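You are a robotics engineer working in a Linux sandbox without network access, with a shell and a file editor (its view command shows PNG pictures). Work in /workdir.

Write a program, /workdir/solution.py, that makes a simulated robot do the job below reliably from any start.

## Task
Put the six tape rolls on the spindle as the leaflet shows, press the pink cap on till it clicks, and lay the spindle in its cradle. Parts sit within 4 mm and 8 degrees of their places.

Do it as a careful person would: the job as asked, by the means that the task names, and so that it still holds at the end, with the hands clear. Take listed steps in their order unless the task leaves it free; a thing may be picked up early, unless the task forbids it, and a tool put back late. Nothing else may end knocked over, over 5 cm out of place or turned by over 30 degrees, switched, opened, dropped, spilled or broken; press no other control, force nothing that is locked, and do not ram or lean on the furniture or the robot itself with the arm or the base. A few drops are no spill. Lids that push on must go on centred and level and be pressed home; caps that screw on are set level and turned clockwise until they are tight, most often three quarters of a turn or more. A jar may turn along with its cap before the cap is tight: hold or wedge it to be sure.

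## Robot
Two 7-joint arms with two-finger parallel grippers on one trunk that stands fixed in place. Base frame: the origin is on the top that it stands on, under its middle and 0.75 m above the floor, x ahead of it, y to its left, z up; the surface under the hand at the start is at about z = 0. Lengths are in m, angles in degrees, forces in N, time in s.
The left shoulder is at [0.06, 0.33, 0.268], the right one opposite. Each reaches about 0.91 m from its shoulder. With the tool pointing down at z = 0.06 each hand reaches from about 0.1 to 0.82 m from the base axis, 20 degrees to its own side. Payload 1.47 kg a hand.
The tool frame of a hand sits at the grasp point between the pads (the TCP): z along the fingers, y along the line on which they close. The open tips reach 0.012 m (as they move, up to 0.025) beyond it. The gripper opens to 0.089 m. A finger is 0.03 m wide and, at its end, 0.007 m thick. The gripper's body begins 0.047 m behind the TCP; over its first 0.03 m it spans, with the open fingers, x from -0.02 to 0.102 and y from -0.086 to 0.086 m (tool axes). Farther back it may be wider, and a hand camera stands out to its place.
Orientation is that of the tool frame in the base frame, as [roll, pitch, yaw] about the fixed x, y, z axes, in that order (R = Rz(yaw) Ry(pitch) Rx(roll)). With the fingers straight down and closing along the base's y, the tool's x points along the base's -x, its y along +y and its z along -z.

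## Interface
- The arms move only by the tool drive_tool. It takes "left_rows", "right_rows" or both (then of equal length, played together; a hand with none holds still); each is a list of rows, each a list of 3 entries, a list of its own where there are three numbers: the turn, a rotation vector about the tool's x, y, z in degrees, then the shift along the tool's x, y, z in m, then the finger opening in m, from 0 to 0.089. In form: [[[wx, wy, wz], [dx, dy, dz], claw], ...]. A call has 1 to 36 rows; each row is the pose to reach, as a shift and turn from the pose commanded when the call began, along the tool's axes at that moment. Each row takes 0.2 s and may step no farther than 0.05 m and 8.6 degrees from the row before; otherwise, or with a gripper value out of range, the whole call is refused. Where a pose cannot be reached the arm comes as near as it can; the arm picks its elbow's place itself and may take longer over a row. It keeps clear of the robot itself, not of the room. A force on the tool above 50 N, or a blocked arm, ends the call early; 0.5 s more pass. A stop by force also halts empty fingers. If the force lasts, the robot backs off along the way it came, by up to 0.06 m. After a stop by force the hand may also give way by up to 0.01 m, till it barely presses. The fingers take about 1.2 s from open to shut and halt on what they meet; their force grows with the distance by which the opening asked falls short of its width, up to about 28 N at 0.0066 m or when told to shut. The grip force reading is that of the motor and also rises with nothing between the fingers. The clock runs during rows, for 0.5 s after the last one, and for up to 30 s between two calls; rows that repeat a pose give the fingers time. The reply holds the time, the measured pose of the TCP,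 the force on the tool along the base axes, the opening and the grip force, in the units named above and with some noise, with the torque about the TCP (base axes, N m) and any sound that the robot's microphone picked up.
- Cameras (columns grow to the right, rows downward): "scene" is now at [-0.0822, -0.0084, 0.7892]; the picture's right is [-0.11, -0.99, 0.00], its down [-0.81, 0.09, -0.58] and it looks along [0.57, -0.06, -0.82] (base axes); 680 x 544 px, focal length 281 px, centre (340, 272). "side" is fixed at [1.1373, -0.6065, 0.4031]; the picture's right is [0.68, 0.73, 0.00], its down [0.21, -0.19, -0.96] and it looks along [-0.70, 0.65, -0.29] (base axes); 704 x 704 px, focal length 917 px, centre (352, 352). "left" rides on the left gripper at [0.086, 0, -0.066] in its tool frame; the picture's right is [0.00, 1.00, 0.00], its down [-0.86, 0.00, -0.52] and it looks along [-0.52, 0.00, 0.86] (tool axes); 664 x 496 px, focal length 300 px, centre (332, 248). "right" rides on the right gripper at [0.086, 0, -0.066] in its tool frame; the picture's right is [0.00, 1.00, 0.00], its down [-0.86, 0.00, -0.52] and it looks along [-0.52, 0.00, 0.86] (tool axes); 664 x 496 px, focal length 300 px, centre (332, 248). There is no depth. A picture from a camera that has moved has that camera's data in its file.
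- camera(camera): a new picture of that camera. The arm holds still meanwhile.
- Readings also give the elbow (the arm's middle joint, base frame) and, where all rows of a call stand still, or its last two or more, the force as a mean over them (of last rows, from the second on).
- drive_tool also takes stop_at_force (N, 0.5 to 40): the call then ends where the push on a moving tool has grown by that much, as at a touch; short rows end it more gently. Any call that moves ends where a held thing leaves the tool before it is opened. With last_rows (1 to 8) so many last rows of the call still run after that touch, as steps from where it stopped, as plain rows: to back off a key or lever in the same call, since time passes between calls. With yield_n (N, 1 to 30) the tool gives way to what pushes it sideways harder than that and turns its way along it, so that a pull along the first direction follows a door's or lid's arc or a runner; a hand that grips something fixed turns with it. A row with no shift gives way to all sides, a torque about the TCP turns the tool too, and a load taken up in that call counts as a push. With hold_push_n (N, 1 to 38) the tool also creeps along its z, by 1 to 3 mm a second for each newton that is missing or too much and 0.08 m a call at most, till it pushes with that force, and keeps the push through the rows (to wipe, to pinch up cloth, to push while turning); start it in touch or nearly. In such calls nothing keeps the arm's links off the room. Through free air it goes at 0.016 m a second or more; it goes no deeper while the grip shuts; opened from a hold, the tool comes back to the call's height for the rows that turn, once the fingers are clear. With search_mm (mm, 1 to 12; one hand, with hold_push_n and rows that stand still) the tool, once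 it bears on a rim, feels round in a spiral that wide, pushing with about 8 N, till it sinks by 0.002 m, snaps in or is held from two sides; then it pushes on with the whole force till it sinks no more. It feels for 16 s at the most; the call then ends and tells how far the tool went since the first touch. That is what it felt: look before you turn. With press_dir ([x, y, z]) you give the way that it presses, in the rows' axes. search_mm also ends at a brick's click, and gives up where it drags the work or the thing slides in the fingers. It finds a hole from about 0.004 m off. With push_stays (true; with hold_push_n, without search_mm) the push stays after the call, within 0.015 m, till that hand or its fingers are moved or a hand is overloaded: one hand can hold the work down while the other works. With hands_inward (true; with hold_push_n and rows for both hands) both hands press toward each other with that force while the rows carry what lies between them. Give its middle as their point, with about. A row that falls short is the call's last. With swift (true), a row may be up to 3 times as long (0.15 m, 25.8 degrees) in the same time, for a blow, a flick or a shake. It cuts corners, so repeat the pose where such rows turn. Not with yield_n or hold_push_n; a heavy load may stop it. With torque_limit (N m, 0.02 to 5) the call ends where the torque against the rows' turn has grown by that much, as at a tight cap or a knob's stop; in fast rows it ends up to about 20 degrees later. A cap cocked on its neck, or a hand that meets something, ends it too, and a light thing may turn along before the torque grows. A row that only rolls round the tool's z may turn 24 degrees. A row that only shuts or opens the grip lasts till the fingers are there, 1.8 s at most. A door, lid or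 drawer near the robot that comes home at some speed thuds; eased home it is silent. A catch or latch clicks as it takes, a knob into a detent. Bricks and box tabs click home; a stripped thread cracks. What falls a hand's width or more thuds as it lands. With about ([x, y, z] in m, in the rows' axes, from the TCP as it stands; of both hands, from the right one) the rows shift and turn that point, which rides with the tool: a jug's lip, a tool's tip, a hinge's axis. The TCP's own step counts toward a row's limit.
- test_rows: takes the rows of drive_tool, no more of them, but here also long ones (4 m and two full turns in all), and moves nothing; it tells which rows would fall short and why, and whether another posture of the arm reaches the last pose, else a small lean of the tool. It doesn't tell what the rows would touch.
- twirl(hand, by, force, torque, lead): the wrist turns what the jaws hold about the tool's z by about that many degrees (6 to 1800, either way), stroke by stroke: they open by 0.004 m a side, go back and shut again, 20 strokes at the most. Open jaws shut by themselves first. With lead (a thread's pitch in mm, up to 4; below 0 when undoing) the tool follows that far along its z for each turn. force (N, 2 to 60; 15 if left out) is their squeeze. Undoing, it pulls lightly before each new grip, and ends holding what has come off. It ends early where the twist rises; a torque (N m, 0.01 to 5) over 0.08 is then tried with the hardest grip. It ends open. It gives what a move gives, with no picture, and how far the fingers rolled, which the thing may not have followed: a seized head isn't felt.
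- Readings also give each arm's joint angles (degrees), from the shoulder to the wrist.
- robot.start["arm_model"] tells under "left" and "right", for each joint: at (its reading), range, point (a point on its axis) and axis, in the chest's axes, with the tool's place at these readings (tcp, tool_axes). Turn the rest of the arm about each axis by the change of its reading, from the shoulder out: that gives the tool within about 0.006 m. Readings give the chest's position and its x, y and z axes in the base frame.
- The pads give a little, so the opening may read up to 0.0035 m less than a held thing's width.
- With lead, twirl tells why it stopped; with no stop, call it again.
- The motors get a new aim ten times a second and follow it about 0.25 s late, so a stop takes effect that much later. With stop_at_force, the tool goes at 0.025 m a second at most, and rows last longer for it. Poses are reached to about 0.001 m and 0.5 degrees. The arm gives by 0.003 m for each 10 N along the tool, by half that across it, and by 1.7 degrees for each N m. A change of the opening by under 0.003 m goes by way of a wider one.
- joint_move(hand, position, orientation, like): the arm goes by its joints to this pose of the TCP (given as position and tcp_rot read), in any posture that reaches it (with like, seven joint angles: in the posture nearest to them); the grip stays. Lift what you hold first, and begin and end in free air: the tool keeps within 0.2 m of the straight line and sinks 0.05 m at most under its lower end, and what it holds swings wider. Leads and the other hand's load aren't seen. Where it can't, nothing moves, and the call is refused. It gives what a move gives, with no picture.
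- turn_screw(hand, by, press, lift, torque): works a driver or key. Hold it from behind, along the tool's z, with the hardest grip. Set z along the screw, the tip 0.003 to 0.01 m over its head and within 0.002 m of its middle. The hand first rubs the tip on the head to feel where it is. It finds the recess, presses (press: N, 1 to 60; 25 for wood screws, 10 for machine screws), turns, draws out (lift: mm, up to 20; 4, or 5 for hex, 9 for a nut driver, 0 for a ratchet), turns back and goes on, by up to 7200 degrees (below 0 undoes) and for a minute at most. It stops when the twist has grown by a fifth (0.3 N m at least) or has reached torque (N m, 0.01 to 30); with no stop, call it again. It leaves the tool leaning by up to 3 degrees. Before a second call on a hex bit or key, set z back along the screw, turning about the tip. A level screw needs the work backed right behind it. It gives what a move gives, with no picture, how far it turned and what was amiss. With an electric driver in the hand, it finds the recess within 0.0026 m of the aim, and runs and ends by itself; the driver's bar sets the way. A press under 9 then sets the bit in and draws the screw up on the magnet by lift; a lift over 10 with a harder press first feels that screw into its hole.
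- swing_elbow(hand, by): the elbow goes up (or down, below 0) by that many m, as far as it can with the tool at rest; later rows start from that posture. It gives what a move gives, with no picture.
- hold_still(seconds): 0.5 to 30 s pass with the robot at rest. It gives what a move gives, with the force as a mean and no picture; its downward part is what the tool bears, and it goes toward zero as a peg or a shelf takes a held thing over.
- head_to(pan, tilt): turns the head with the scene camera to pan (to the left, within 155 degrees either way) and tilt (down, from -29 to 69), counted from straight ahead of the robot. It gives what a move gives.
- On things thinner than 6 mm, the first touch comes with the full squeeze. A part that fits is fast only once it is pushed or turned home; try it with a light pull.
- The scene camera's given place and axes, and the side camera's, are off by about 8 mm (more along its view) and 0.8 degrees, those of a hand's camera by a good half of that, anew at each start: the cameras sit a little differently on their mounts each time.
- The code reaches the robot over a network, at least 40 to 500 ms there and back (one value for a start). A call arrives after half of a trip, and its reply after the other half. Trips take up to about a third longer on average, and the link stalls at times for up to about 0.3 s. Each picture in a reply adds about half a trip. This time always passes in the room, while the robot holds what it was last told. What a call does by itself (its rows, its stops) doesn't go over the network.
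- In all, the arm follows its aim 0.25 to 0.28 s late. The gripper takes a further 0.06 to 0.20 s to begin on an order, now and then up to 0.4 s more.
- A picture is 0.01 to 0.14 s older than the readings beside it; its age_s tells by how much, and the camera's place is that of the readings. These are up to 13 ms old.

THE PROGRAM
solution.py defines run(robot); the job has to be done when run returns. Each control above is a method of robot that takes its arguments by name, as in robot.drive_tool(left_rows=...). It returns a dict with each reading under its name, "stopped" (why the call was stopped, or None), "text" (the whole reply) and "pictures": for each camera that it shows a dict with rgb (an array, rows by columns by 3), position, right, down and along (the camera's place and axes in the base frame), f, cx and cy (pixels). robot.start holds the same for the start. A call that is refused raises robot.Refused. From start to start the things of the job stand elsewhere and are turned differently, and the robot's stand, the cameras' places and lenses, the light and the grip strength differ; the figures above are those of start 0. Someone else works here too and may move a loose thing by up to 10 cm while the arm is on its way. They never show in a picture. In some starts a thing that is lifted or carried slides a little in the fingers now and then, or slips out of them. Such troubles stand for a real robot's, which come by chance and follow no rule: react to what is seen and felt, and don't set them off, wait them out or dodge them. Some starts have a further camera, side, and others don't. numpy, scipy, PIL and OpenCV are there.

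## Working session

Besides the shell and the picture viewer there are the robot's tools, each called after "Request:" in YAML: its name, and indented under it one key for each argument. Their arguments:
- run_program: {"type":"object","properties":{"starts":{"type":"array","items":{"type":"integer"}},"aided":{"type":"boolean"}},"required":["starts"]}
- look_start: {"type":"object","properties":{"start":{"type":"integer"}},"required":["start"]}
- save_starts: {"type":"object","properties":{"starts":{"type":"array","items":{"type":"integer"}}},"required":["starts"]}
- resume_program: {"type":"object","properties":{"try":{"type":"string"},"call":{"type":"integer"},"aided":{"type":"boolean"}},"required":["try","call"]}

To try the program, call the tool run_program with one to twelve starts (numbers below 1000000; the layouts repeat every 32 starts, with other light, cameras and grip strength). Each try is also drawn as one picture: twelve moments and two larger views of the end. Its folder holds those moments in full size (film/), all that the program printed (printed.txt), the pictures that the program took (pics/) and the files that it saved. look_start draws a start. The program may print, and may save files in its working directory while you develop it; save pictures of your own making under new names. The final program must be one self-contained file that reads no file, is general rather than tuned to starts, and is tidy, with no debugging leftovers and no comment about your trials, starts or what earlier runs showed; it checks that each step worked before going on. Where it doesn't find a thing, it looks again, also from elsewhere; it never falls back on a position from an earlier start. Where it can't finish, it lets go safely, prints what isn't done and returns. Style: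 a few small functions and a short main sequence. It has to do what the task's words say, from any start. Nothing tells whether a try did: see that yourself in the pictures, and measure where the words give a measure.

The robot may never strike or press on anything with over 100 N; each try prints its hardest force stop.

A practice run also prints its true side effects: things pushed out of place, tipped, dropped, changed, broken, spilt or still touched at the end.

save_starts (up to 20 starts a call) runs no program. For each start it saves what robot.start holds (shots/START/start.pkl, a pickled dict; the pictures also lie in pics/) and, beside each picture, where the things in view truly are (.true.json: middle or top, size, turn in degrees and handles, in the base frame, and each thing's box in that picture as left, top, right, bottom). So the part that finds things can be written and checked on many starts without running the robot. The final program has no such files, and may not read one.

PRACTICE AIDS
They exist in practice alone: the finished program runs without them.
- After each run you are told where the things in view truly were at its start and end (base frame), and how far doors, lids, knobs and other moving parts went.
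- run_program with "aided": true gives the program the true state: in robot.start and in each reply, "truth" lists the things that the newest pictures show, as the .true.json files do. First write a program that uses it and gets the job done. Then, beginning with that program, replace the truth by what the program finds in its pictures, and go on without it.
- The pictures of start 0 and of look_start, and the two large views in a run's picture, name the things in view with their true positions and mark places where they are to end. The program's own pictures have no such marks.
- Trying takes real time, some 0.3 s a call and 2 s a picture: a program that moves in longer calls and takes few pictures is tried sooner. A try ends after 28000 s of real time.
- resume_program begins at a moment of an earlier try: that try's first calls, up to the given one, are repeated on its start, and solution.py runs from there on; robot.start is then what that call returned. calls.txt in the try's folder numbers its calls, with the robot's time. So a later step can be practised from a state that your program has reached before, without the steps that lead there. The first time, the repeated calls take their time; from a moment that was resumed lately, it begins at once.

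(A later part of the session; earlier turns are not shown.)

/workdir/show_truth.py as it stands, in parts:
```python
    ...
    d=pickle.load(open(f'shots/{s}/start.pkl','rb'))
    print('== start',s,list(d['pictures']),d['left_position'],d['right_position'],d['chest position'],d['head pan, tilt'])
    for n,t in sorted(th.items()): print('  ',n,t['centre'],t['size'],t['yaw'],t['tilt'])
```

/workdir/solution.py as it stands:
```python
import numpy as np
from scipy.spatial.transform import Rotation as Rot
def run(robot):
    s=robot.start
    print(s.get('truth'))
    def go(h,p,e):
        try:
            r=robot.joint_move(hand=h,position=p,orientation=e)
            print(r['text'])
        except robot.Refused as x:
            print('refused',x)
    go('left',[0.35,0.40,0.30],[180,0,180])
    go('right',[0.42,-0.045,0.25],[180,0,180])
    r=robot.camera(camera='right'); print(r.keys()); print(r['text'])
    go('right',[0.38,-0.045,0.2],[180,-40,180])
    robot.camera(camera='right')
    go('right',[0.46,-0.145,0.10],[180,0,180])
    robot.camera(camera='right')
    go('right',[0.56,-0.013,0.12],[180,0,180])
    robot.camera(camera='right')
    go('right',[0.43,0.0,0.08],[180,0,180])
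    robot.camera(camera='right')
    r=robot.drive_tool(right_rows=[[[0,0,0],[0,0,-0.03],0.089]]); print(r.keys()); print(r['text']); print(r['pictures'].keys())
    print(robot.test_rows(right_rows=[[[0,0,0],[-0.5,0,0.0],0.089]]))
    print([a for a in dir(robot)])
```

View /workdir/runs/003_start0/film.png

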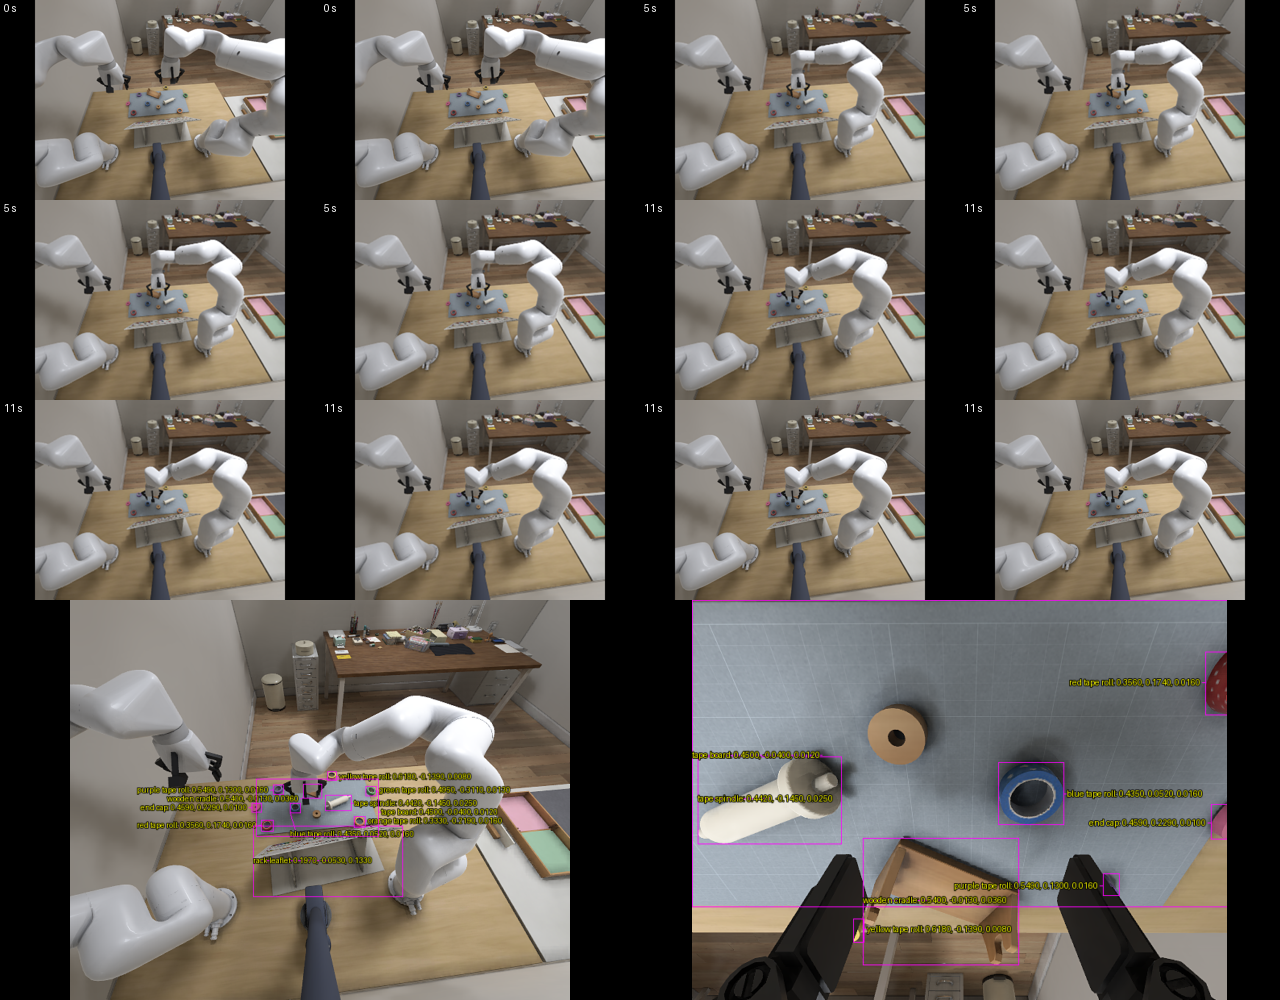

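```bash
cd /workdir/runs/003_start0; python3 -c "
from PIL import Image
W=Image.new('RGB',(664*3,496*2))
for i,n in enumerate(['003','005','008','010','012']): W.paste(Image.open(f'pics/{n}_right.png'),(i%3*664,i//3*496))
W.save('/workdir/pics/m.png')
W=Image.new('RGB',(1800,1000))
for i,n in enumerate(['00_0s','02_5s','06_11s']): 
    m=Image.open(f'film/{n}.png'); print(m.size); W.paste(m.crop((200,200,500,450)).resize((600,500),Image.LANCZOS),(i*600,0))
W.crop((0,0,1800,500)).save('/workdir/pics/m2.png')
"
```

```text
(640, 400)
(640, 400)
(640, 400)
```

View /workdir/pics/m.png

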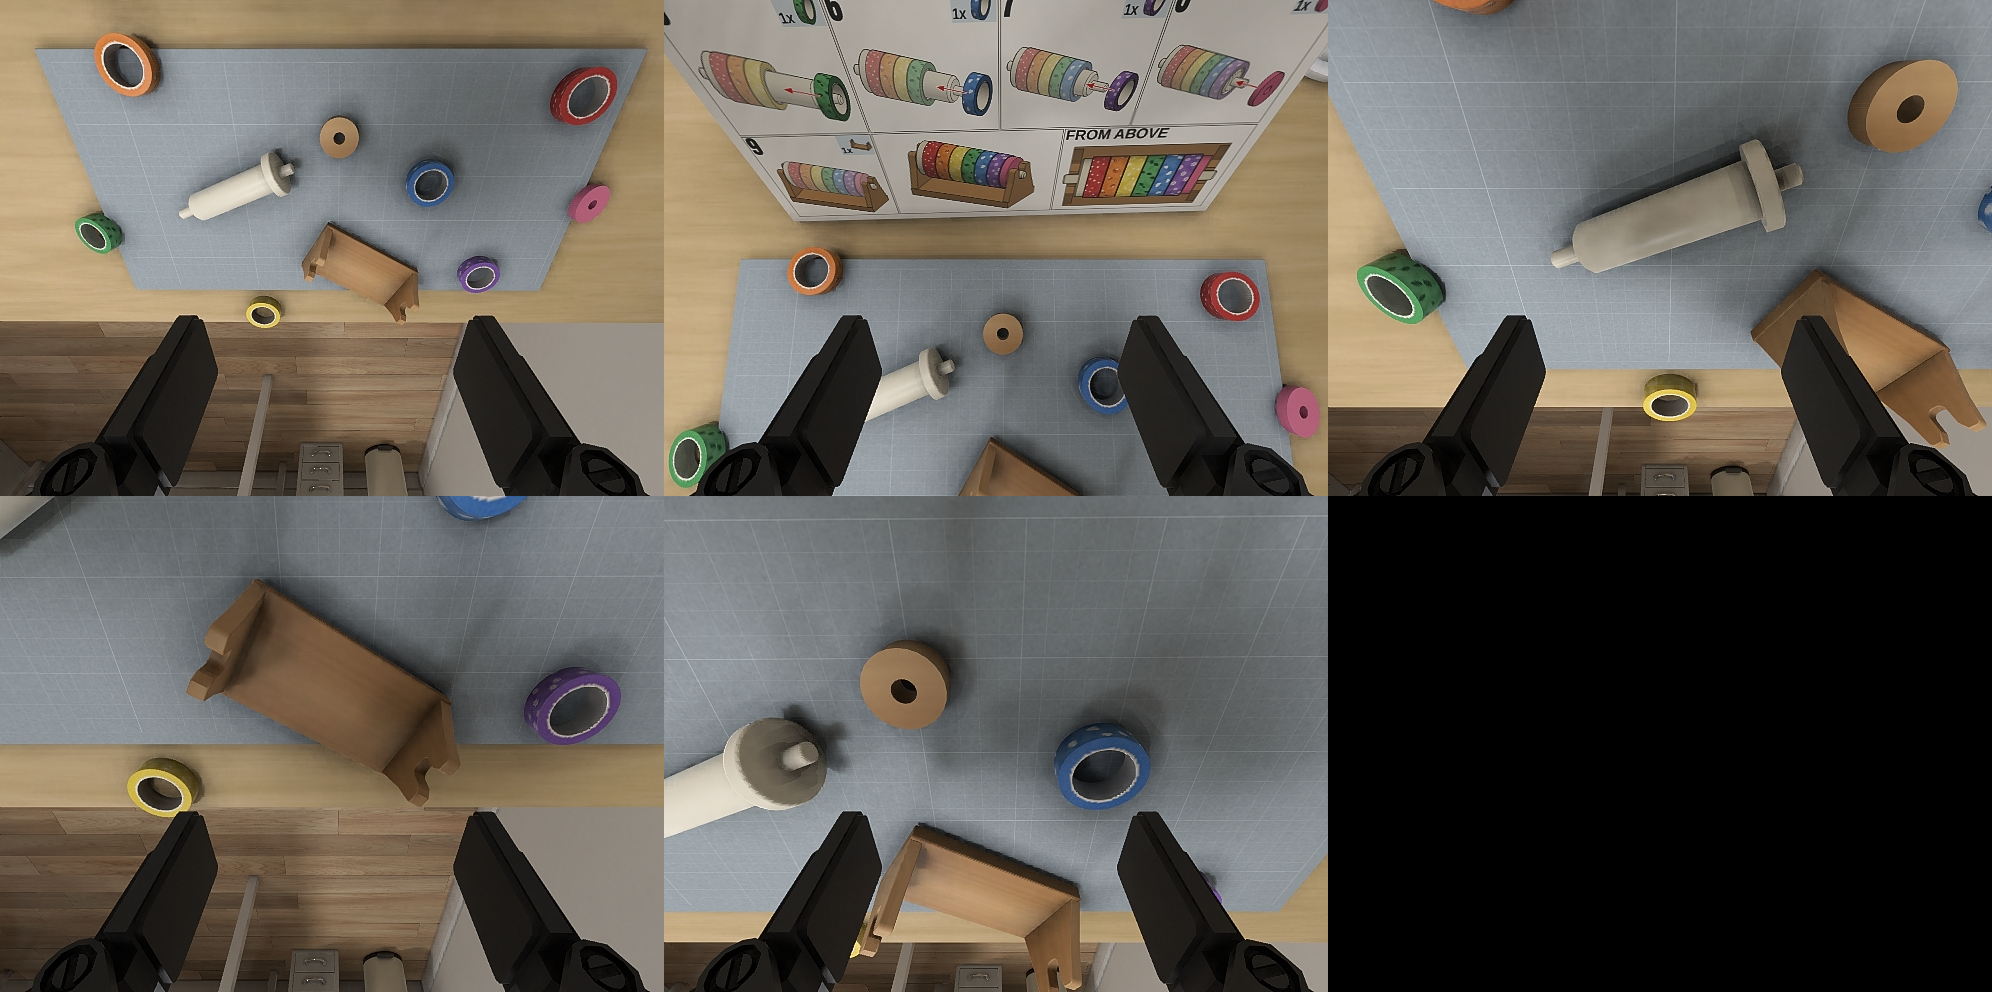

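View /workdir/pics/m2.png

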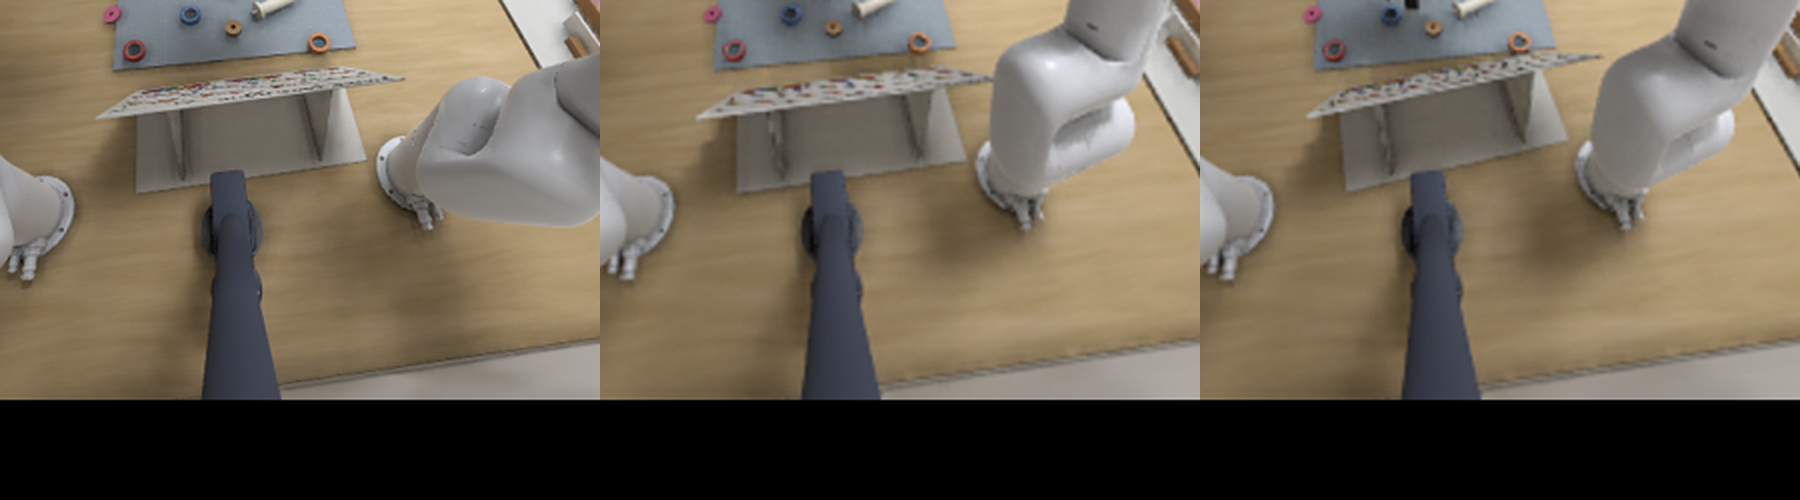

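```bash
cd /workdir; mkdir -p dev; cat > dev/u.py <<'E'
import numpy as np, pickle, json, glob, cv2
from scipy.spatial.transform import Rotation as Rot
from PIL import Image
def start(s): return pickle.load(open(f'/workdir/shots/{s}/start.pkl','rb'))
def truth(s):
    th={}
    for f in glob.glob(f'/workdir/shots/{s}/pics/*.true.json'):
        for t in json.load(open(f))['things']: th[t['name']]=t
    return th
def loadpic(path):
    p=json.load(open(path+'.json'))
    p={k:(np.array(v) if isinstance(v,list) else v) for k,v in p.items()}
    p['rgb']=np.array(Image.open(path+'.png').convert('RGB')); return p
def proj(p,X):
    d=np.asarray(X,float)-p['position']; z=d@p['along']
    return np.stack([p['cx']+p['f']*(d@p['right'])/z,p['cy']+p['f']*(d@p['down'])/z],-1)
def back(p,u,v,z):
    d=p['along']+p['right']*(u-p['cx'])/p['f']+p['down']*(v-p['cy'])/p['f']
    return p['position']+d*(z-p['position'][2])/d[2]
def topdown(p,z,x0,x1,y0,y1,res):
    xs=np.arange(x0,x1,res); ys=np.arange(y0,y1,res)
    X=np.stack(np.broadcast_arrays(xs[:,None],ys[None,:],z),-1)
    uv=proj(p,X).astype(np.float32)
    return cv2.remap(p['rgb'],uv[...,0],uv[...,1],cv2.INTER_CUBIC)
def montage(ims,cols,path):
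    h=max(m.shape[0] for m in ims); w=max(m.shape[1] for m in ims); rows=(len(ims)+cols-1)//cols
    W=np.zeros((h*rows,w*cols,3),np.uint8)
    for i,m in enumerate(ims): W[i//cols*h:i//cols*h+m.shape[0],i%cols*w:i%cols*w+m.shape[1]]=m
    Image.fromarray(W).save(path)
E
cat > dev/room.py <<'E'
from u import *
ims=[]
for s in [0,1,3,4,14,12,15,21,6]:
    d=start(s); m=topdown(d['pictures']['scene'],0,-0.1,0.8,-0.8,0.9,0.0028)
    for y in [0.5,0.6,0.7]: cv2.line(m,(int((y+.8)/.0028),0),(int((y+.8)/.0028),400),(255,0,0),1)
    for x in [0.27,0.65]: cv2.line(m,(0,int((x+.1)/.0028)),(900,int((x+.1)/.0028)),(255,0,0),1)
    cv2.putText(m,f"{s} {truth(s)['tape board']['centre'][1]}",(5,20),0,0.6,(255,0,0),2)
    ims.append(m)
montage(ims,3,'/workdir/pics/m.png')
for s in range(22):
    d=start(s); print(s,d['left_joint angles'],d['right_joint angles'],d['left_tcp_rot'],d['right_tcp_rot'],[ (c,p['f'],p['rgb'].shape[:2]) for c,p in d['pictures'].items() if c in('left','right')])
E
cd dev; python3 room.py
```

```text
0 [61.9, -36.4, -24.7, 125.7, -14.4, 88.1, -138.0] [48.4, -18.3, -11.2, 116.7, -3.5, 81.3, -141.7] [180.0, 0.0, -180.0] [180.0, 0.0, -180.0] [('right', 300.0, (496, 664)), ('left', 300.0, (496, 664))]
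1 [36.6, -18.2, -14.4, 129.7, -4.8, 68.0, -155.3] [30.3, -3.8, 0.2, 116.2, 0.0, 67.6, -149.5] [-180.0, 0.0, 180.0] [180.0, 0.0, -180.0] [('right', 300.0, (496, 664)), ('left', 300.0, (496, 664))]
2 [61.1, -34.4, -23.8, 123.0, -13.2, 89.1, -138.6] [82.7, -23.3, -51.0, 123.4, -18.8, 72.7, -140.1] [180.0, 0.0, -180.0] [180.0, 0.0, -180.0] [('right', 300.0, (496, 664)), ('left', 300.0, (496, 664))]
3 [-51.8, -17.8, 29.9, 114.7, 8.9, 80.9, 155.5] [-2.3, 15.8, 34.2, 92.8, -9.2, 74.2, -146.6] [-180.0, 0.0, 180.0] [180.0, 0.0, 180.0] [('right', 300.0, (496, 664)), ('left', 300.0, (496, 664))]
4 [39.5, -14.1, -14.0, 121.6, -3.6, 72.2, -153.0] [62.8, -36.9, -25.3, 125.6, -14.9, 88.6, -137.5] [180.0, 0.0, -180.0] [-180.0, 0.0, -180.0] [('right', 300.0, (496, 664)), ('left', 300.0, (496, 664))]
5 [42.6, -38.2, -24.2, 129.8, -14.7, 86.0, -155.8] [35.6, -6.6, -6.4, 116.6, -0.8, 70.0, -150.5] [180.0, 0.0, -180.0] [180.0, 0.0, -180.0] [('right', 300.0, (496, 664)), ('left', 300.0, (496, 664))]
6 [45.6, -32.5, -13.6, 125.4, -7.3, 86.4, -145.5] [36.6, 37.4, -52.3, 81.2, 29.7, 75.8, 162.9] [180.0, 0.0, -180.0] [-180.0, 0.0, -180.0] [('right', 300.0, (496, 664)), ('left', 300.0, (496, 664))]
7 [36.1, -26.8, -17.0, 129.5, -7.8, 76.4, -157.3] [83.3, -18.0, -50.2, 116.8, -14.2, 75.4, -141.7] [180.0, 0.0, 180.0] [180.0, 0.0, 180.0] [('right', 300.0, (496, 664)), ('left', 300.0, (496, 664))]
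8 [81.9, -42.3, -47.1, 125.1, -29.7, 87.1, -135.0] [21.6, 0.3, 5.0, 110.8, 0.0, 68.8, -153.4] [180.0, 0.1, -180.0] [180.0, 0.0, -180.0] [('right', 300.0, (496, 664)), ('left', 300.0, (496, 664))]
9 [38.1, -20.8, -15.6, 123.0, -5.6, 77.1, -155.3] [62.4, -24.1, -23.9, 122.4, -9.7, 79.9, -137.9] [-180.0, 0.0, 180.0] [180.0, 0.0, 180.0] [('right', 300.0, (496, 664)), ('left', 300.0, (496, 664))]
10 [53.9, -38.9, -30.3, 126.4, -18.5, 88.6, -150.1] [-39.4, 40.0, 57.5, 80.8, -33.7, 77.4, -160.8] [180.0, 0.0, 180.0] [-180.0, 0.0, 180.0] [('right', 300.0, (496, 664)), ('left', 300.0, (496, 664))]
11 [37.2, -23.1, -15.8, 123.4, -6.2, 79.0, -156.2] [83.4, -19.6, -52.4, 124.3, -16.5, 68.7, -141.2] [180.0, 0.0, -180.0] [-180.0, 0.0, -180.0] [('right', 300.0, (496, 664)), ('left', 300.0, (496, 664))]
12 [43.4, -17.1, -6.5, 118.4, -2.0, 78.6, -142.5] [59.5, -26.0, -21.8, 120.8, -9.4, 83.6, -139.2] [180.0, 0.0, -180.0] [-180.0, 0.0, -180.0] [('right', 300.0, (496, 664)), ('left', 300.0, (496, 664))]
13 [38.7, -18.9, -15.5, 124.4, -5.2, 73.9, -154.6] [58.3, -25.4, -20.6, 118.5, -8.7, 85.5, -139.8] [-180.0, 0.0, -180.0] [-180.0, 0.0, -180.0] [('right', 300.0, (496, 664)), ('left', 300.0, (496, 664))]
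14 [26.4, 1.0, 8.0, 96.4, -0.1, 82.7, -145.6] [105.8, -47.7, -84.6, 110.2, -48.3, 80.4, -145.6] [-180.0, 0.0, -180.0] [-180.0, 0.0, 179.9] [('right', 300.0, (496, 664)), ('left', 300.0, (496, 664))]
15 [39.9, -12.5, -1.3, 112.3, -0.3, 80.1, -141.3] [72.9, -45.2, -41.0, 126.4, -27.8, 90.7, -139.0] [180.0, 0.0, -180.0] [180.0, 0.0, -180.0] [('right', 300.0, (496, 664)), ('left', 300.0, (496, 664))]
16 [96.0, -38.0, -62.1, 115.6, -33.1, 85.4, -137.1] [67.2, -37.7, -50.6, 123.1, -28.3, 83.9, -153.5] [-180.0, 0.0, 180.0] [180.0, 0.0, -180.0] [('right', 300.0, (496, 664)), ('left', 300.0, (496, 664))]
17 [27.2, -5.7, 2.2, 115.7, 0.2, 70.0, -150.7] [79.1, -34.2, -46.3, 122.9, -24.2, 82.9, -138.5] [180.0, 0.0, 180.0] [-180.0, 0.0, 179.9] [('right', 300.0, (496, 664)), ('left', 300.0, (496, 664))]
18 [61.2, -23.7, -23.2, 124.4, -9.3, 77.7, -138.2] [97.5, -37.8, -63.1, 122.2, -33.8, 79.2, -132.7] [-180.0, 0.0, -180.0] [-180.0, 0.0, -180.0] [('right', 300.0, (496, 664)), ('left', 300.0, (496, 664))]
19 [74.4, -26.1, -46.0, 128.3, -19.5, 71.5, -142.1] [30.3, -5.3, -0.5, 115.4, -0.1, 69.9, -150.2] [180.0, 0.0, -180.0] [180.0, 0.0, 180.0] [('right', 300.0, (496, 664)), ('left', 300.0, (496, 664))]
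20 [38.2, -21.0, -16.0, 125.4, -5.9, 74.9, -155.3] [53.5, -23.2, -17.3, 125.5, -6.9, 76.9, -140.9] [-180.0, 0.0, 180.0] [-180.0, 0.0, 180.0] [('right', 300.0, (496, 664)), ('left', 300.0, (496, 664))]
21 [61.4, -27.0, -23.2, 119.9, -10.3, 85.3, -138.6] [59.7, -30.3, -23.1, 126.2, -11.6, 82.3, -139.0] [180.0, 0.0, 180.0] [180.0, 0.0, 180.0] [('right', 300.0, (496, 664)), ('left', 300.0, (496, 664))]
```

View /workdir/pics/m.png

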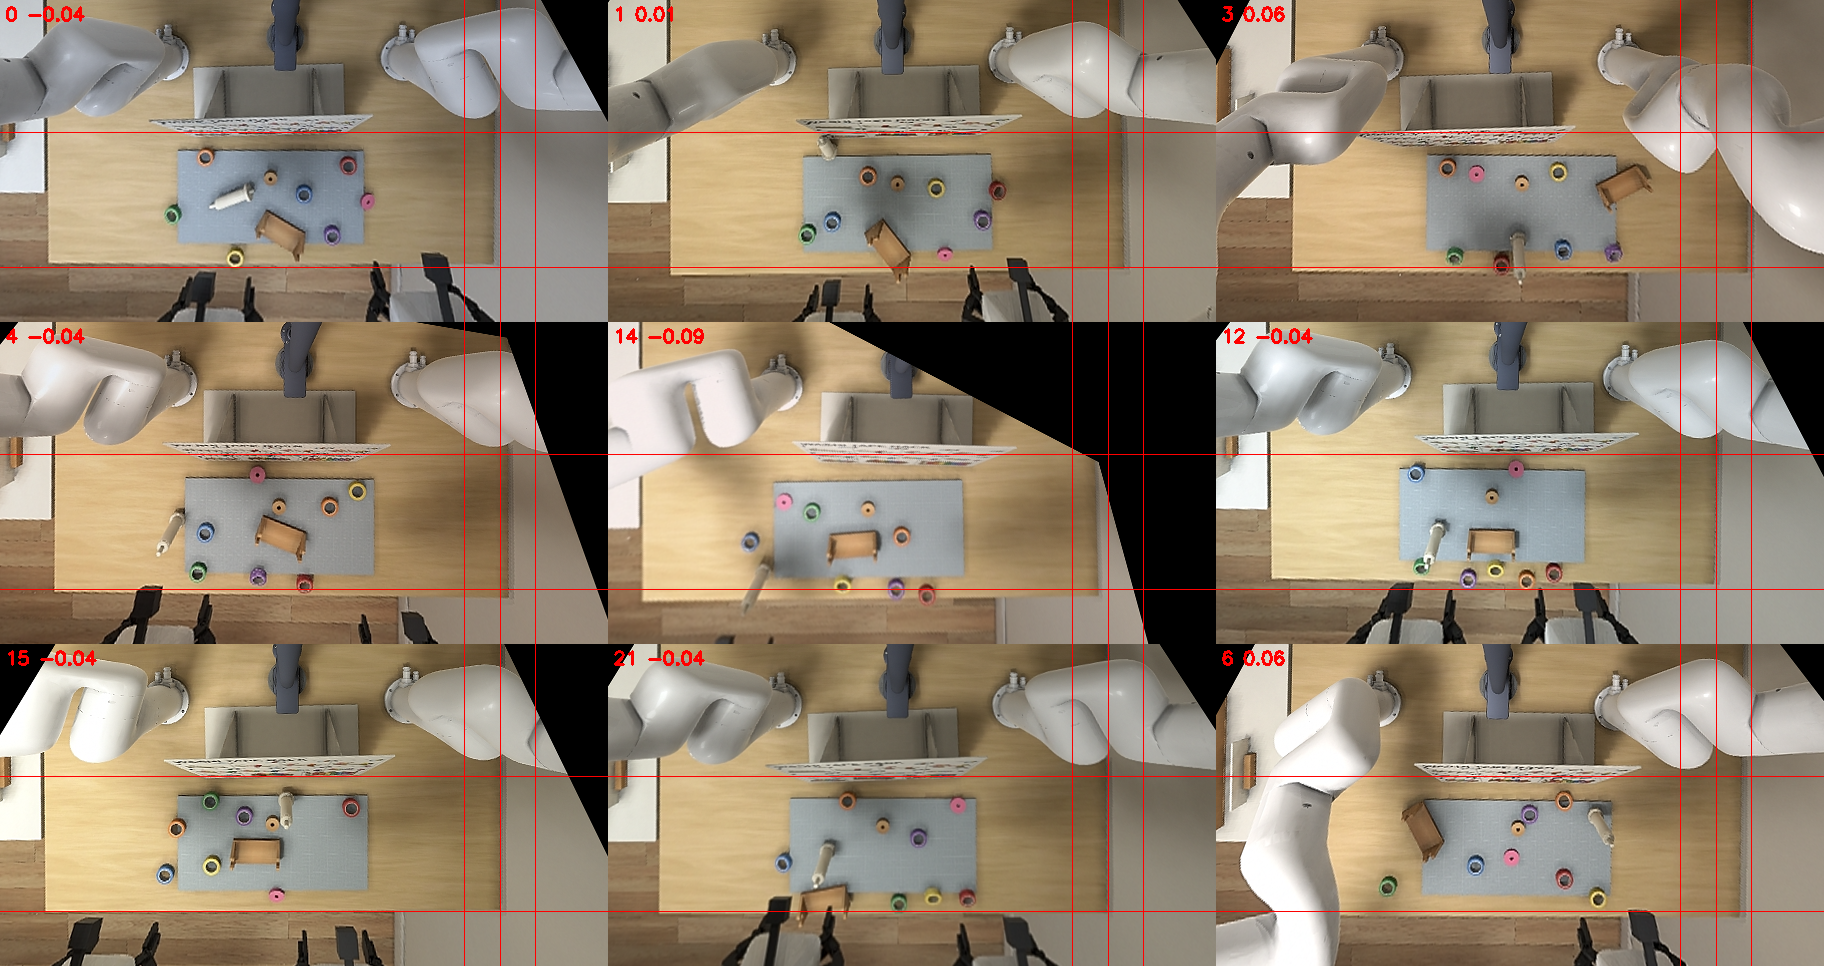

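```bash
cd /workdir; cat > dev/kin0.py <<'E'
import numpy as np
from scipy.spatial.transform import Rotation as Rot
def pose(R=np.eye(3),p=(0,0,0)):
    T=np.eye(4); T[:3,:3]=R; T[:3,3]=p; return T
def spin(v): return Rot.from_rotvec(v,degrees=True).as_matrix()
def down(yaw,pitch=0):
    "tool down, its x (camera side) toward azimuth yaw; pitch>0 lowers the camera side"
    return spin([0,0,yaw])@np.diag([1.,-1,-1])@spin([0,-pitch,0])
class Kin:
    def __init__(s,start,h):
        m=start['arm_model'][h]; c=np.array(start['chest position'])
        s.at=np.array(m['at']); s.pt=np.array(m['point'])+c; s.ax=np.array(m['axis']); s.ax/=np.linalg.norm(s.ax,axis=1)[:,None]
        s.T0=pose(Rot.from_matrix(np.array(m['tool_axes']).T).as_matrix(),np.array(m['tcp'])+c); s.rng=np.array(m['range'])
    def links(s,q):
        T=np.eye(4); out=[]
        for i in range(7):
            R=spin(s.ax[i]*(q[i]-s.at[i])); T=T@pose(R,s.pt[i]-R@s.pt[i]); out.append(T)
        return out
    def fk(s,q): return s.links(q)[-1]@s.T0
    def ik(s,T,q,j1=None):
        q=np.array(q,float)
        if j1 is not None: q[0]=j1
        for _ in range(80):
            L=s.links(q); C=L[-1]@s.T0
            e=np.r_[T[:3,3]-C[:3,3],0.3*Rot.from_matrix(T[:3,:3]@C[:3,:3].T).as_rotvec()]
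            if np.abs(e).max()<1e-5: return q
            J=np.array([np.r_[np.cross(l[:3,:3]@a,C[:3,3]-l[:3,:3]@p-l[:3,3]),0.3*l[:3,:3]@a] for l,a,p in zip(L,s.ax,s.pt)]).T
            if j1 is not None: J[:,0]=0
            d=J.T@np.linalg.solve(J@J.T+1e-5*np.eye(6),e); d*=min(1,0.3/np.abs(d).max())
            q+=np.degrees(d)
        return None
def tcp(r,h): return pose(Rot.from_euler('xyz',r[h+'_tcp_rot'],degrees=True).as_matrix(),r[h+'_position'])
def jmove(robot,K,h,T,q,j1=None):
    q=K.ik(T,q,j1)
    r=robot.joint_move(hand=h,position=T[:3,3].tolist(),orientation=Rot.from_matrix(T[:3,:3]).as_euler('xyz',degrees=True).tolist(),like=q.tolist())
    q2=np.array(r[h+'_joint angles']); C=tcp(r,h)
    print(h,'t',r['t'],'plan',q.round(1),'got',q2,'err mm',((C[:3,3]-T[:3,3])*1e3).round(1),'fk err',((K.fk(q2)[:3,3]-C[:3,3])*1e3).round(1),r['stopped'])
    return r,q2
E
cat dev/kin0.py > solution.py; cat >> solution.py <<'E'
import pickle
def run(robot):
    s=robot.start; K=Kin(s,'right'); q=s['right_joint angles']; log=[]
    def shot(c,r):
        p=robot.camera(camera=c)['pictures'][c]; log.append((c,p,{k:v for k,v in r.items() if k not in('pictures',)}))
    P=[0.55,-0.1,0.13]
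    r,q=jmove(robot,K,'right',pose(down(180),[0.55,-0.1,0.2]),q,25)
    for yaw in [137,47,-43]:
        r,q=jmove(robot,K,'right',pose(down(yaw),P),q,25)
        shot('side',r); shot('scene',r)
        if yaw!=137:
          for w in [0.06,0.046,0.03,0.0,0.089]:
            r=robot.drive_tool(right_rows=[[[0,0,0],[0,0,0],w]]); print(w,r['right_gripper_width'],r['t'],r['right_joint angles'])
            if w!=0.089:
                shot('side',r)
                if yaw==47: shot('right',r)
    pickle.dump(log,open('log.pkl','wb'))
E
cd dev; python3 -c "
from kin0 import *; from u import *
np.set_printoptions(suppress=True,precision=4)
s=start(0); K=Kin(s,'right'); q=s['right_joint angles']
for yaw in [180,137,47,-43]:
    q=K.ik(pose(down(yaw),[0.55,-0.1,0.13]),q,25); print(q)
for h in ['left','right']:
  K=Kin(s,h); L=K.links(np.zeros(7))
  for l,p,a in zip(L,K.pt,K.ax): print(l[:3,:3]@p+l[:3,3],l[:3,:3]@a)
  print(K.fk(np.zeros(7)))
"
```

```text
[  25.       19.5936    0.1378  108.3875   -0.0607   52.028  -154.8335]
[  25.       19.5935    0.1387  108.3878   -0.0596   52.0276 -111.8342]
[ 25.      19.5984   0.1405 108.3804  -0.0612  52.0301 -21.831 ]
[ 25.      19.6004   0.1372 108.3776  -0.0598  52.031   68.1651]
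[0.0598 0.3301 0.268 ] [ 0.  0. -1.]
[0.0598 0.3301 0.268 ] [ 0.  1. -0.]
[0.0598 0.3301 0.5611] [-0. -0. -1.]
[0.1123 0.3302 0.561 ] [-0.0001  1.      0.    ]
[0.0348 0.3301 0.9035] [ 0.      0.0001 -1.    ]
[0.0348 0.3301 0.9035] [-0.0001  1.      0.0001]
[-0.0412  0.33    1.0005] [-0.      0.0001 -1.    ]
[[-1.      0.0001 -0.     -0.0412]
 [-0.0001 -1.     -0.0001  0.33  ]
 [-0.     -0.0001  1.      1.1503]
 [ 0.      0.      0.      1.    ]]
[ 0.0598 -0.3299  0.268 ] [0. 0. 1.]
[ 0.0598 -0.3299  0.268 ] [ 0.0001  1.     -0.    ]
[ 0.0598 -0.3299  0.5611] [-0.  0.  1.]
[ 0.1123 -0.3299  0.5611] [ 0.  1. -0.]
[ 0.0348 -0.3299  0.9036] [-0.0001  0.      1.    ]
[ 0.0348 -0.3299  0.9036] [-0.  1. -0.]
[-0.0412 -0.3299  1.0006] [-0.0002  0.      1.    ]
[[-1.     -0.     -0.0002 -0.0412]
 [ 0.     -1.      0.     -0.3299]
 [-0.0002  0.      1.      1.1504]
 [ 0.      0.      0.      1.    ]]
```

Request:
run_program:
  starts: [0]

```text
start 0: the program ran to its end; ended at 25 s after 32 calls; force stops 0; side effects: none; picture: runs/004_start0/film.png
truly, at the start (base frame, m): wooden cradle middle [0.54, -0.013, 0.036], turned 59.0 degrees; tape spindle middle [0.442, -0.145, 0.025], turned -159.0 degrees; red tape roll middle [0.356, 0.174, 0.016], turned -28.0 degrees; orange tape roll middle [0.333, -0.219, 0.016], turned 116.0 degrees; yellow tape roll middle [0.618, -0.139, 0.008], turned -96.0 degrees; green tape roll middle [0.495, -0.311, 0.013], turned -26.0 degrees; blue tape roll middle [0.435, 0.052, 0.016], turned -7.0 degrees; purple tape roll middle [0.549, 0.13, 0.016], turned -133.0 degrees; end cap middle [0.459, 0.229, 0.01], turned -120.0 degrees; rack leaflet middle [0.18, -0.045, 0.133], turned 92.0 degrees; tape board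 middle [0.45, -0.04, 0.012], turned 90.0 degrees
truly, at the end (base frame, m): wooden cradle middle [0.54, -0.013, 0.036], turned 59.0 degrees; tape spindle middle [0.442, -0.145, 0.025], turned -159.0 degrees; red tape roll middle [0.356, 0.174, 0.016], turned -28.0 degrees; orange tape roll middle [0.333, -0.219, 0.016], turned 116.0 degrees; yellow tape roll middle [0.618, -0.139, 0.008], turned -96.0 degrees; green tape roll middle [0.495, -0.311, 0.013], turned -26.0 degrees; blue tape roll middle [0.435, 0.052, 0.016], turned -7.0 degrees; purple tape roll middle [0.549, 0.13, 0.016], turned -133.0 degrees; end cap middle [0.459, 0.229, 0.01], turned -120.0 degrees; tape board middle [0.45, -0.04, 0.012], turned 90.0 degrees; rack leaflet middle [0.18, -0.045, 0.133], turned 92.0 degrees
right t 1.8 plan [ 2.500e+01  1.490e+01  1.000e-01  1.028e+02 -0.000e+00  6.230e+01
 -1.548e+02] got [  24.7   15.2    0.4  102.4    0.    62.7 -155. ] err mm [ 0.3 -0.2 -0.2] fk err [0.1 0.1 0.1] None
right t 3.4 plan [ 2.500e+01  1.960e+01  1.000e-01  1.084e+02 -1.000e-01  5.200e+01
 -1.118e+02] got [  25.2   19.8    0.   108.    -0.2   52.4 -111.7] err mm [0.4 0.1 0.1] fk err [0.1 0.3 0.1] None
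right t 6.2 plan [ 2.500e+01  1.960e+01  1.000e-01  1.084e+02 -1.000e-01  5.200e+01
 -2.180e+01] got [ 26.4  19.4  -1.4 108.6   0.4  51.9 -21.9] err mm [-0.4 -0.4  0.2] fk err [ 0.2 -0.3  0.4] None
0.06 0.0597 7.8 [26.4, 19.5, -1.3, 108.6, 0.4, 51.9, -21.9]
0.046 0.0456 9.2 [26.4, 19.5, -1.3, 108.5, 0.4, 51.9, -21.9]
0.03 0.03 10.7 [26.4, 19.5, -1.3, 108.5, 0.4, 51.9, -21.9]
0.0 0.0 12.1 [26.4, 19.5, -1.3, 108.5, 0.4, 51.9, -21.9]
0.089 0.0885 14.3 [26.4, 19.5, -1.3, 108.6, 0.4, 51.9, -22.0]
right t 16.8 plan [ 2.500e+01  1.960e+01  1.000e-01  1.084e+02 -1.000e-01  5.200e+01
  6.820e+01] got [ 25.   19.8   0.2 108.1  -0.3  52.3  68.5] err mm [ 0.3  0.6 -0.5] fk err [-0.  -0.5  0.2] None
0.06 0.0601 18.4 [25.0, 19.8, 0.2, 108.1, -0.3, 52.2, 68.4]
0.046 0.0462 19.8 [25.0, 19.8, 0.2, 108.1, -0.3, 52.2, 68.4]
0.03 0.0302 21.1 [25.0, 19.8, 0.2, 108.1, -0.3, 52.2, 68.4]
0.0 0.0 22.6 [25.0, 19.8, 0.2, 108.1, -0.3, 52.2, 68.4]
0.089 0.0888 24.6 [25.0, 19.6, 0.2, 108.2, -0.3, 52.3, 68.4]
```

```bash
cd /workdir; ls runs/004_start0 runs/004_start0/pics | head -50; cat > dev/grip.py <<'E'
from u import *; from kin0 import *
log=pickle.load(open('/workdir/runs/004_start0/log.pkl','rb'))
def ortho(p,T,ax,res=0.0004):
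    a=np.arange(-0.13,0.13,res); z=np.arange(-0.3,0.04,res)
    X=np.zeros((len(z),len(a),3)); X[...,ax]=a[None,:]; X[...,2]=z[:,None]
    uv=proj(p,X@T[:3,:3].T+T[:3,3]).astype(np.float32)
    m=cv2.remap(p['rgb'],uv[...,0],uv[...,1],cv2.INTER_CUBIC)
    m=(255*(m/255.)**0.6).astype(np.uint8)
    for v in np.arange(-0.12,0.13,0.02):
        u=int((v+.13)/res); m[::4,u]=(255,0,0); cv2.putText(m,f'{v*100:.0f}',(u,12),0,0.4,(255,0,0))
    for v in np.arange(-0.28,0.04,0.02):
        u=int((v+.3)/res); m[u,::4]=(255,0,0); cv2.putText(m,f'{v*100:.0f}',(0,u),0,0.4,(255,0,0))
    return m
S=[(p,tcp(r,'right'),r['right_gripper_width']) for c,p,r in log if c=='side']
for i,(p,T,w) in enumerate(S): print(i,w,(T[:3,:3].T@(p['position']-T[:3,3])).round(3))
montage([ortho(S[i][0],S[i][1],ax) for i,ax in [(0,1),(1,0),(6,1),(8,1),(3,0),(10,1)]],3,'/workdir/pics/m.png')
E
cd dev; python3 grip.py
```

```text
runs/004_start0:
calls.txt
film
film.png
log.pkl
pics
printed.txt
solution.py

runs/004_start0/pics:
000_left.json
000_left.png
000_right.json
000_right.png
000_scene.json
000_scene.png
000_side.json
000_side.png
003_side.json
003_side.png
004_scene.json
004_scene.png
006_side.json
006_side.png
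007_scene.json
007_scene.png
009_side.json
009_side.png
010_right.json
010_right.png
012_side.json
012_side.png
013_right.json
013_right.png
015_side.json
015_side.png
016_right.json
016_right.png
019_side.json
019_side.png
020_right.json
020_right.png
023_side.json
023_side.png
024_scene.json
024_scene.png
026_side.json
026_side.png
028_side.json
028_side.png
0 0.0888 [-0.775  0.028 -0.272]
1 0.0888 [ 0.033  0.776 -0.27 ]
2 0.0597 [ 0.032  0.776 -0.27 ]
3 0.0456 [ 0.032  0.776 -0.27 ]
4 0.03 [ 0.032  0.776 -0.27 ]
5 0.0 [ 0.032  0.776 -0.27 ]
6 0.0885 [ 0.776 -0.03  -0.272]
7 0.0601 [ 0.775 -0.03  -0.272]
8 0.0462 [ 0.775 -0.03  -0.272]
9 0.0302 [ 0.775 -0.03  -0.272]
10 0.0 [ 0.775 -0.03  -0.272]
```

View /workdir/pics/m.png

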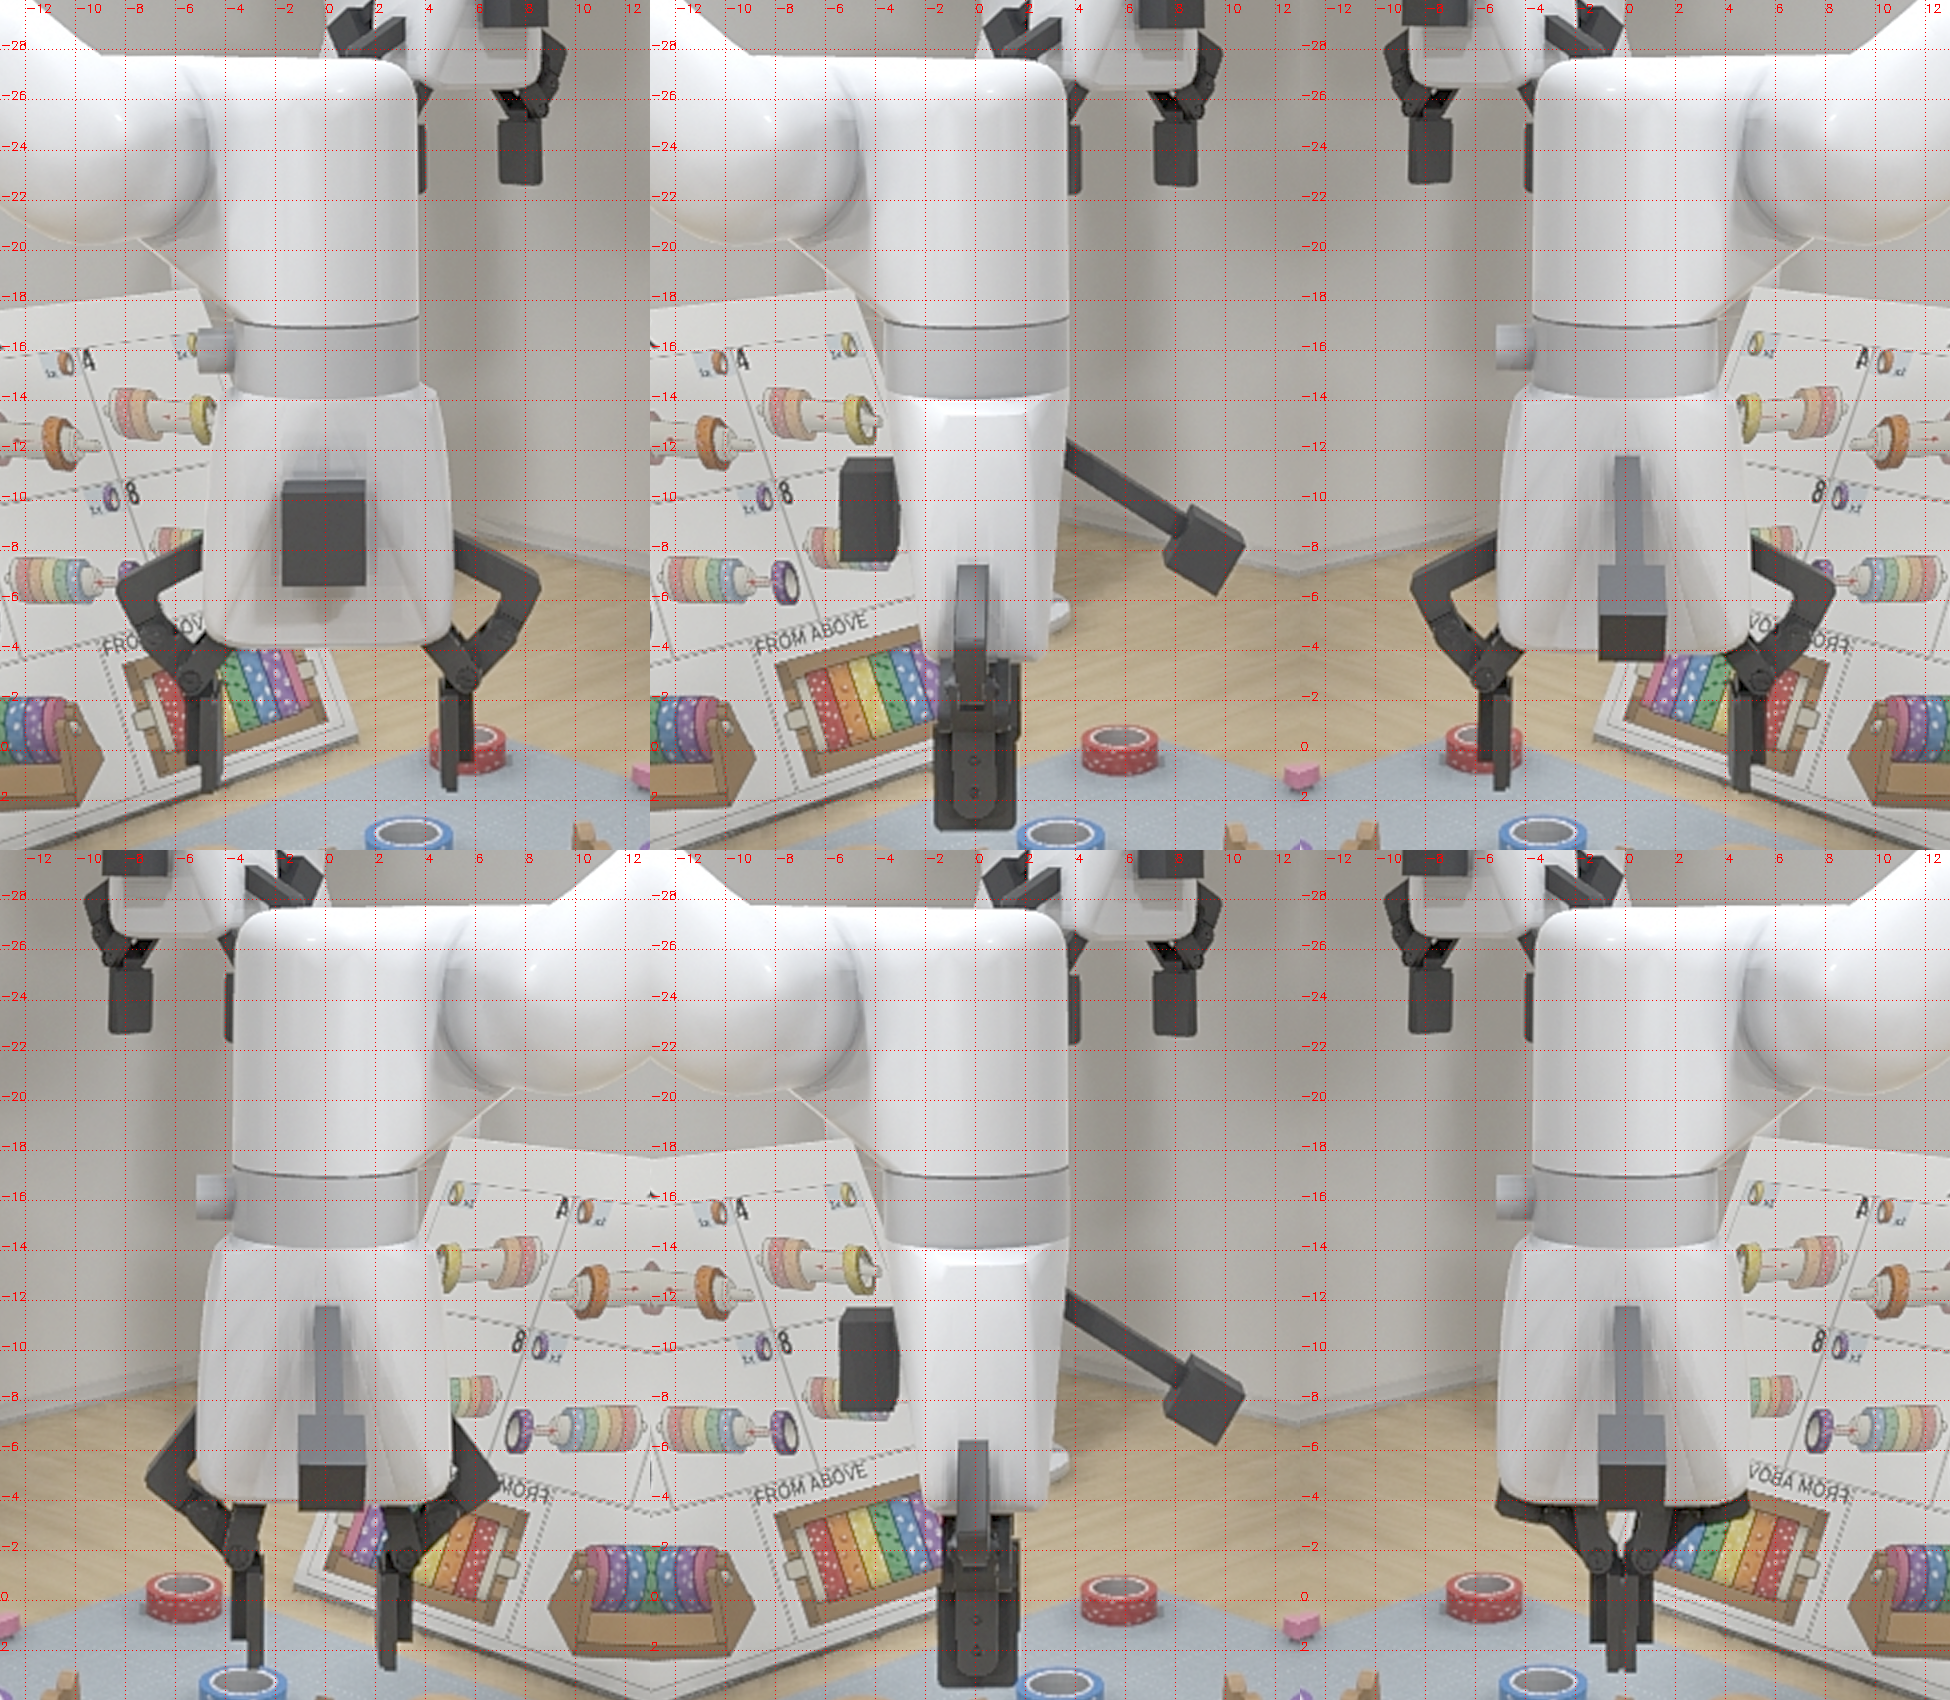

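```bash
cd /workdir; cat dev/kin0.py > solution.py; cat >> solution.py <<'E'
import pickle
def run(robot):
    s=robot.start; K={h:Kin(s,h) for h in('left','right')}; log=[]
    th={t['name']:np.array(t['centre']) for t in s['truth']}
    sg={'left':1,'right':-1}
    def go(h,T):
        p=T[:3,3]-0.247*T[:3,2]; az=-sg[h]*np.degrees(np.arctan2(p[1]-sg[h]*0.33,p[0]-0.06))
        yaw=np.degrees(np.arctan2(T[1,0],T[0,0]))
        j7=(az+sg[h]*yaw+180)%360-180
        q=K[h].ik(T,[az,10,0,110,0,60,j7],max(15,az))
        if q is None or abs(q[6])>173: print('skip',q); return None
        r,q=jmove(robot,K[h],h,T,q,q[0]); return r
    def shot(h,T,tag):
        r=go(h,T)
        if r is None: return
        r=robot.hold_still(seconds=0.5)
        p=robot.camera(camera=h)['pictures'][h]; log.append((h,tag,p,tcp(r,h)))
    park=lambda h: go(h,pose(down(-sg[h]*90),[0.48,sg[h]*0.28,0.3]))
    park('left'); park('right')
    by=th['tape board'][1]
    for h in('left','right'):
        g=sg[h]
        shot(h,pose(down(180),[0.41,by+g*0.15,0.32]),'wide')
        shot(h,pose(down(0),[0.53,by+g*0.15,0.30]),'wide')
        shot(h,pose(down(-g*90),[0.45,by+g*0.10,0.26]),'wide')
        for yaw,pitch in[(0,0),(-g*90,-15),(-g*180,0),(g*60,0)]:
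            shot(h,pose(down(yaw,pitch),[0.39,by,0.18]),'socket')
        for n in ['tape spindle','wooden cradle','end cap','blue tape roll','yellow tape roll']:
            c=th[n]
            if (c[1]>0)==(g>0):
                for yaw in (0,-g*100):
                    shot(h,pose(down(yaw),[max(c[0],0.33),c[1],0.18]),n)
        park(h)
    pickle.dump((log,s['truth']),open('log.pkl','wb'))
E
sed -i 's/^import numpy as np$/import numpy as np\nnp.set_printoptions(suppress=True,linewidth=200)/' solution.py
```

```text
(no output)
```

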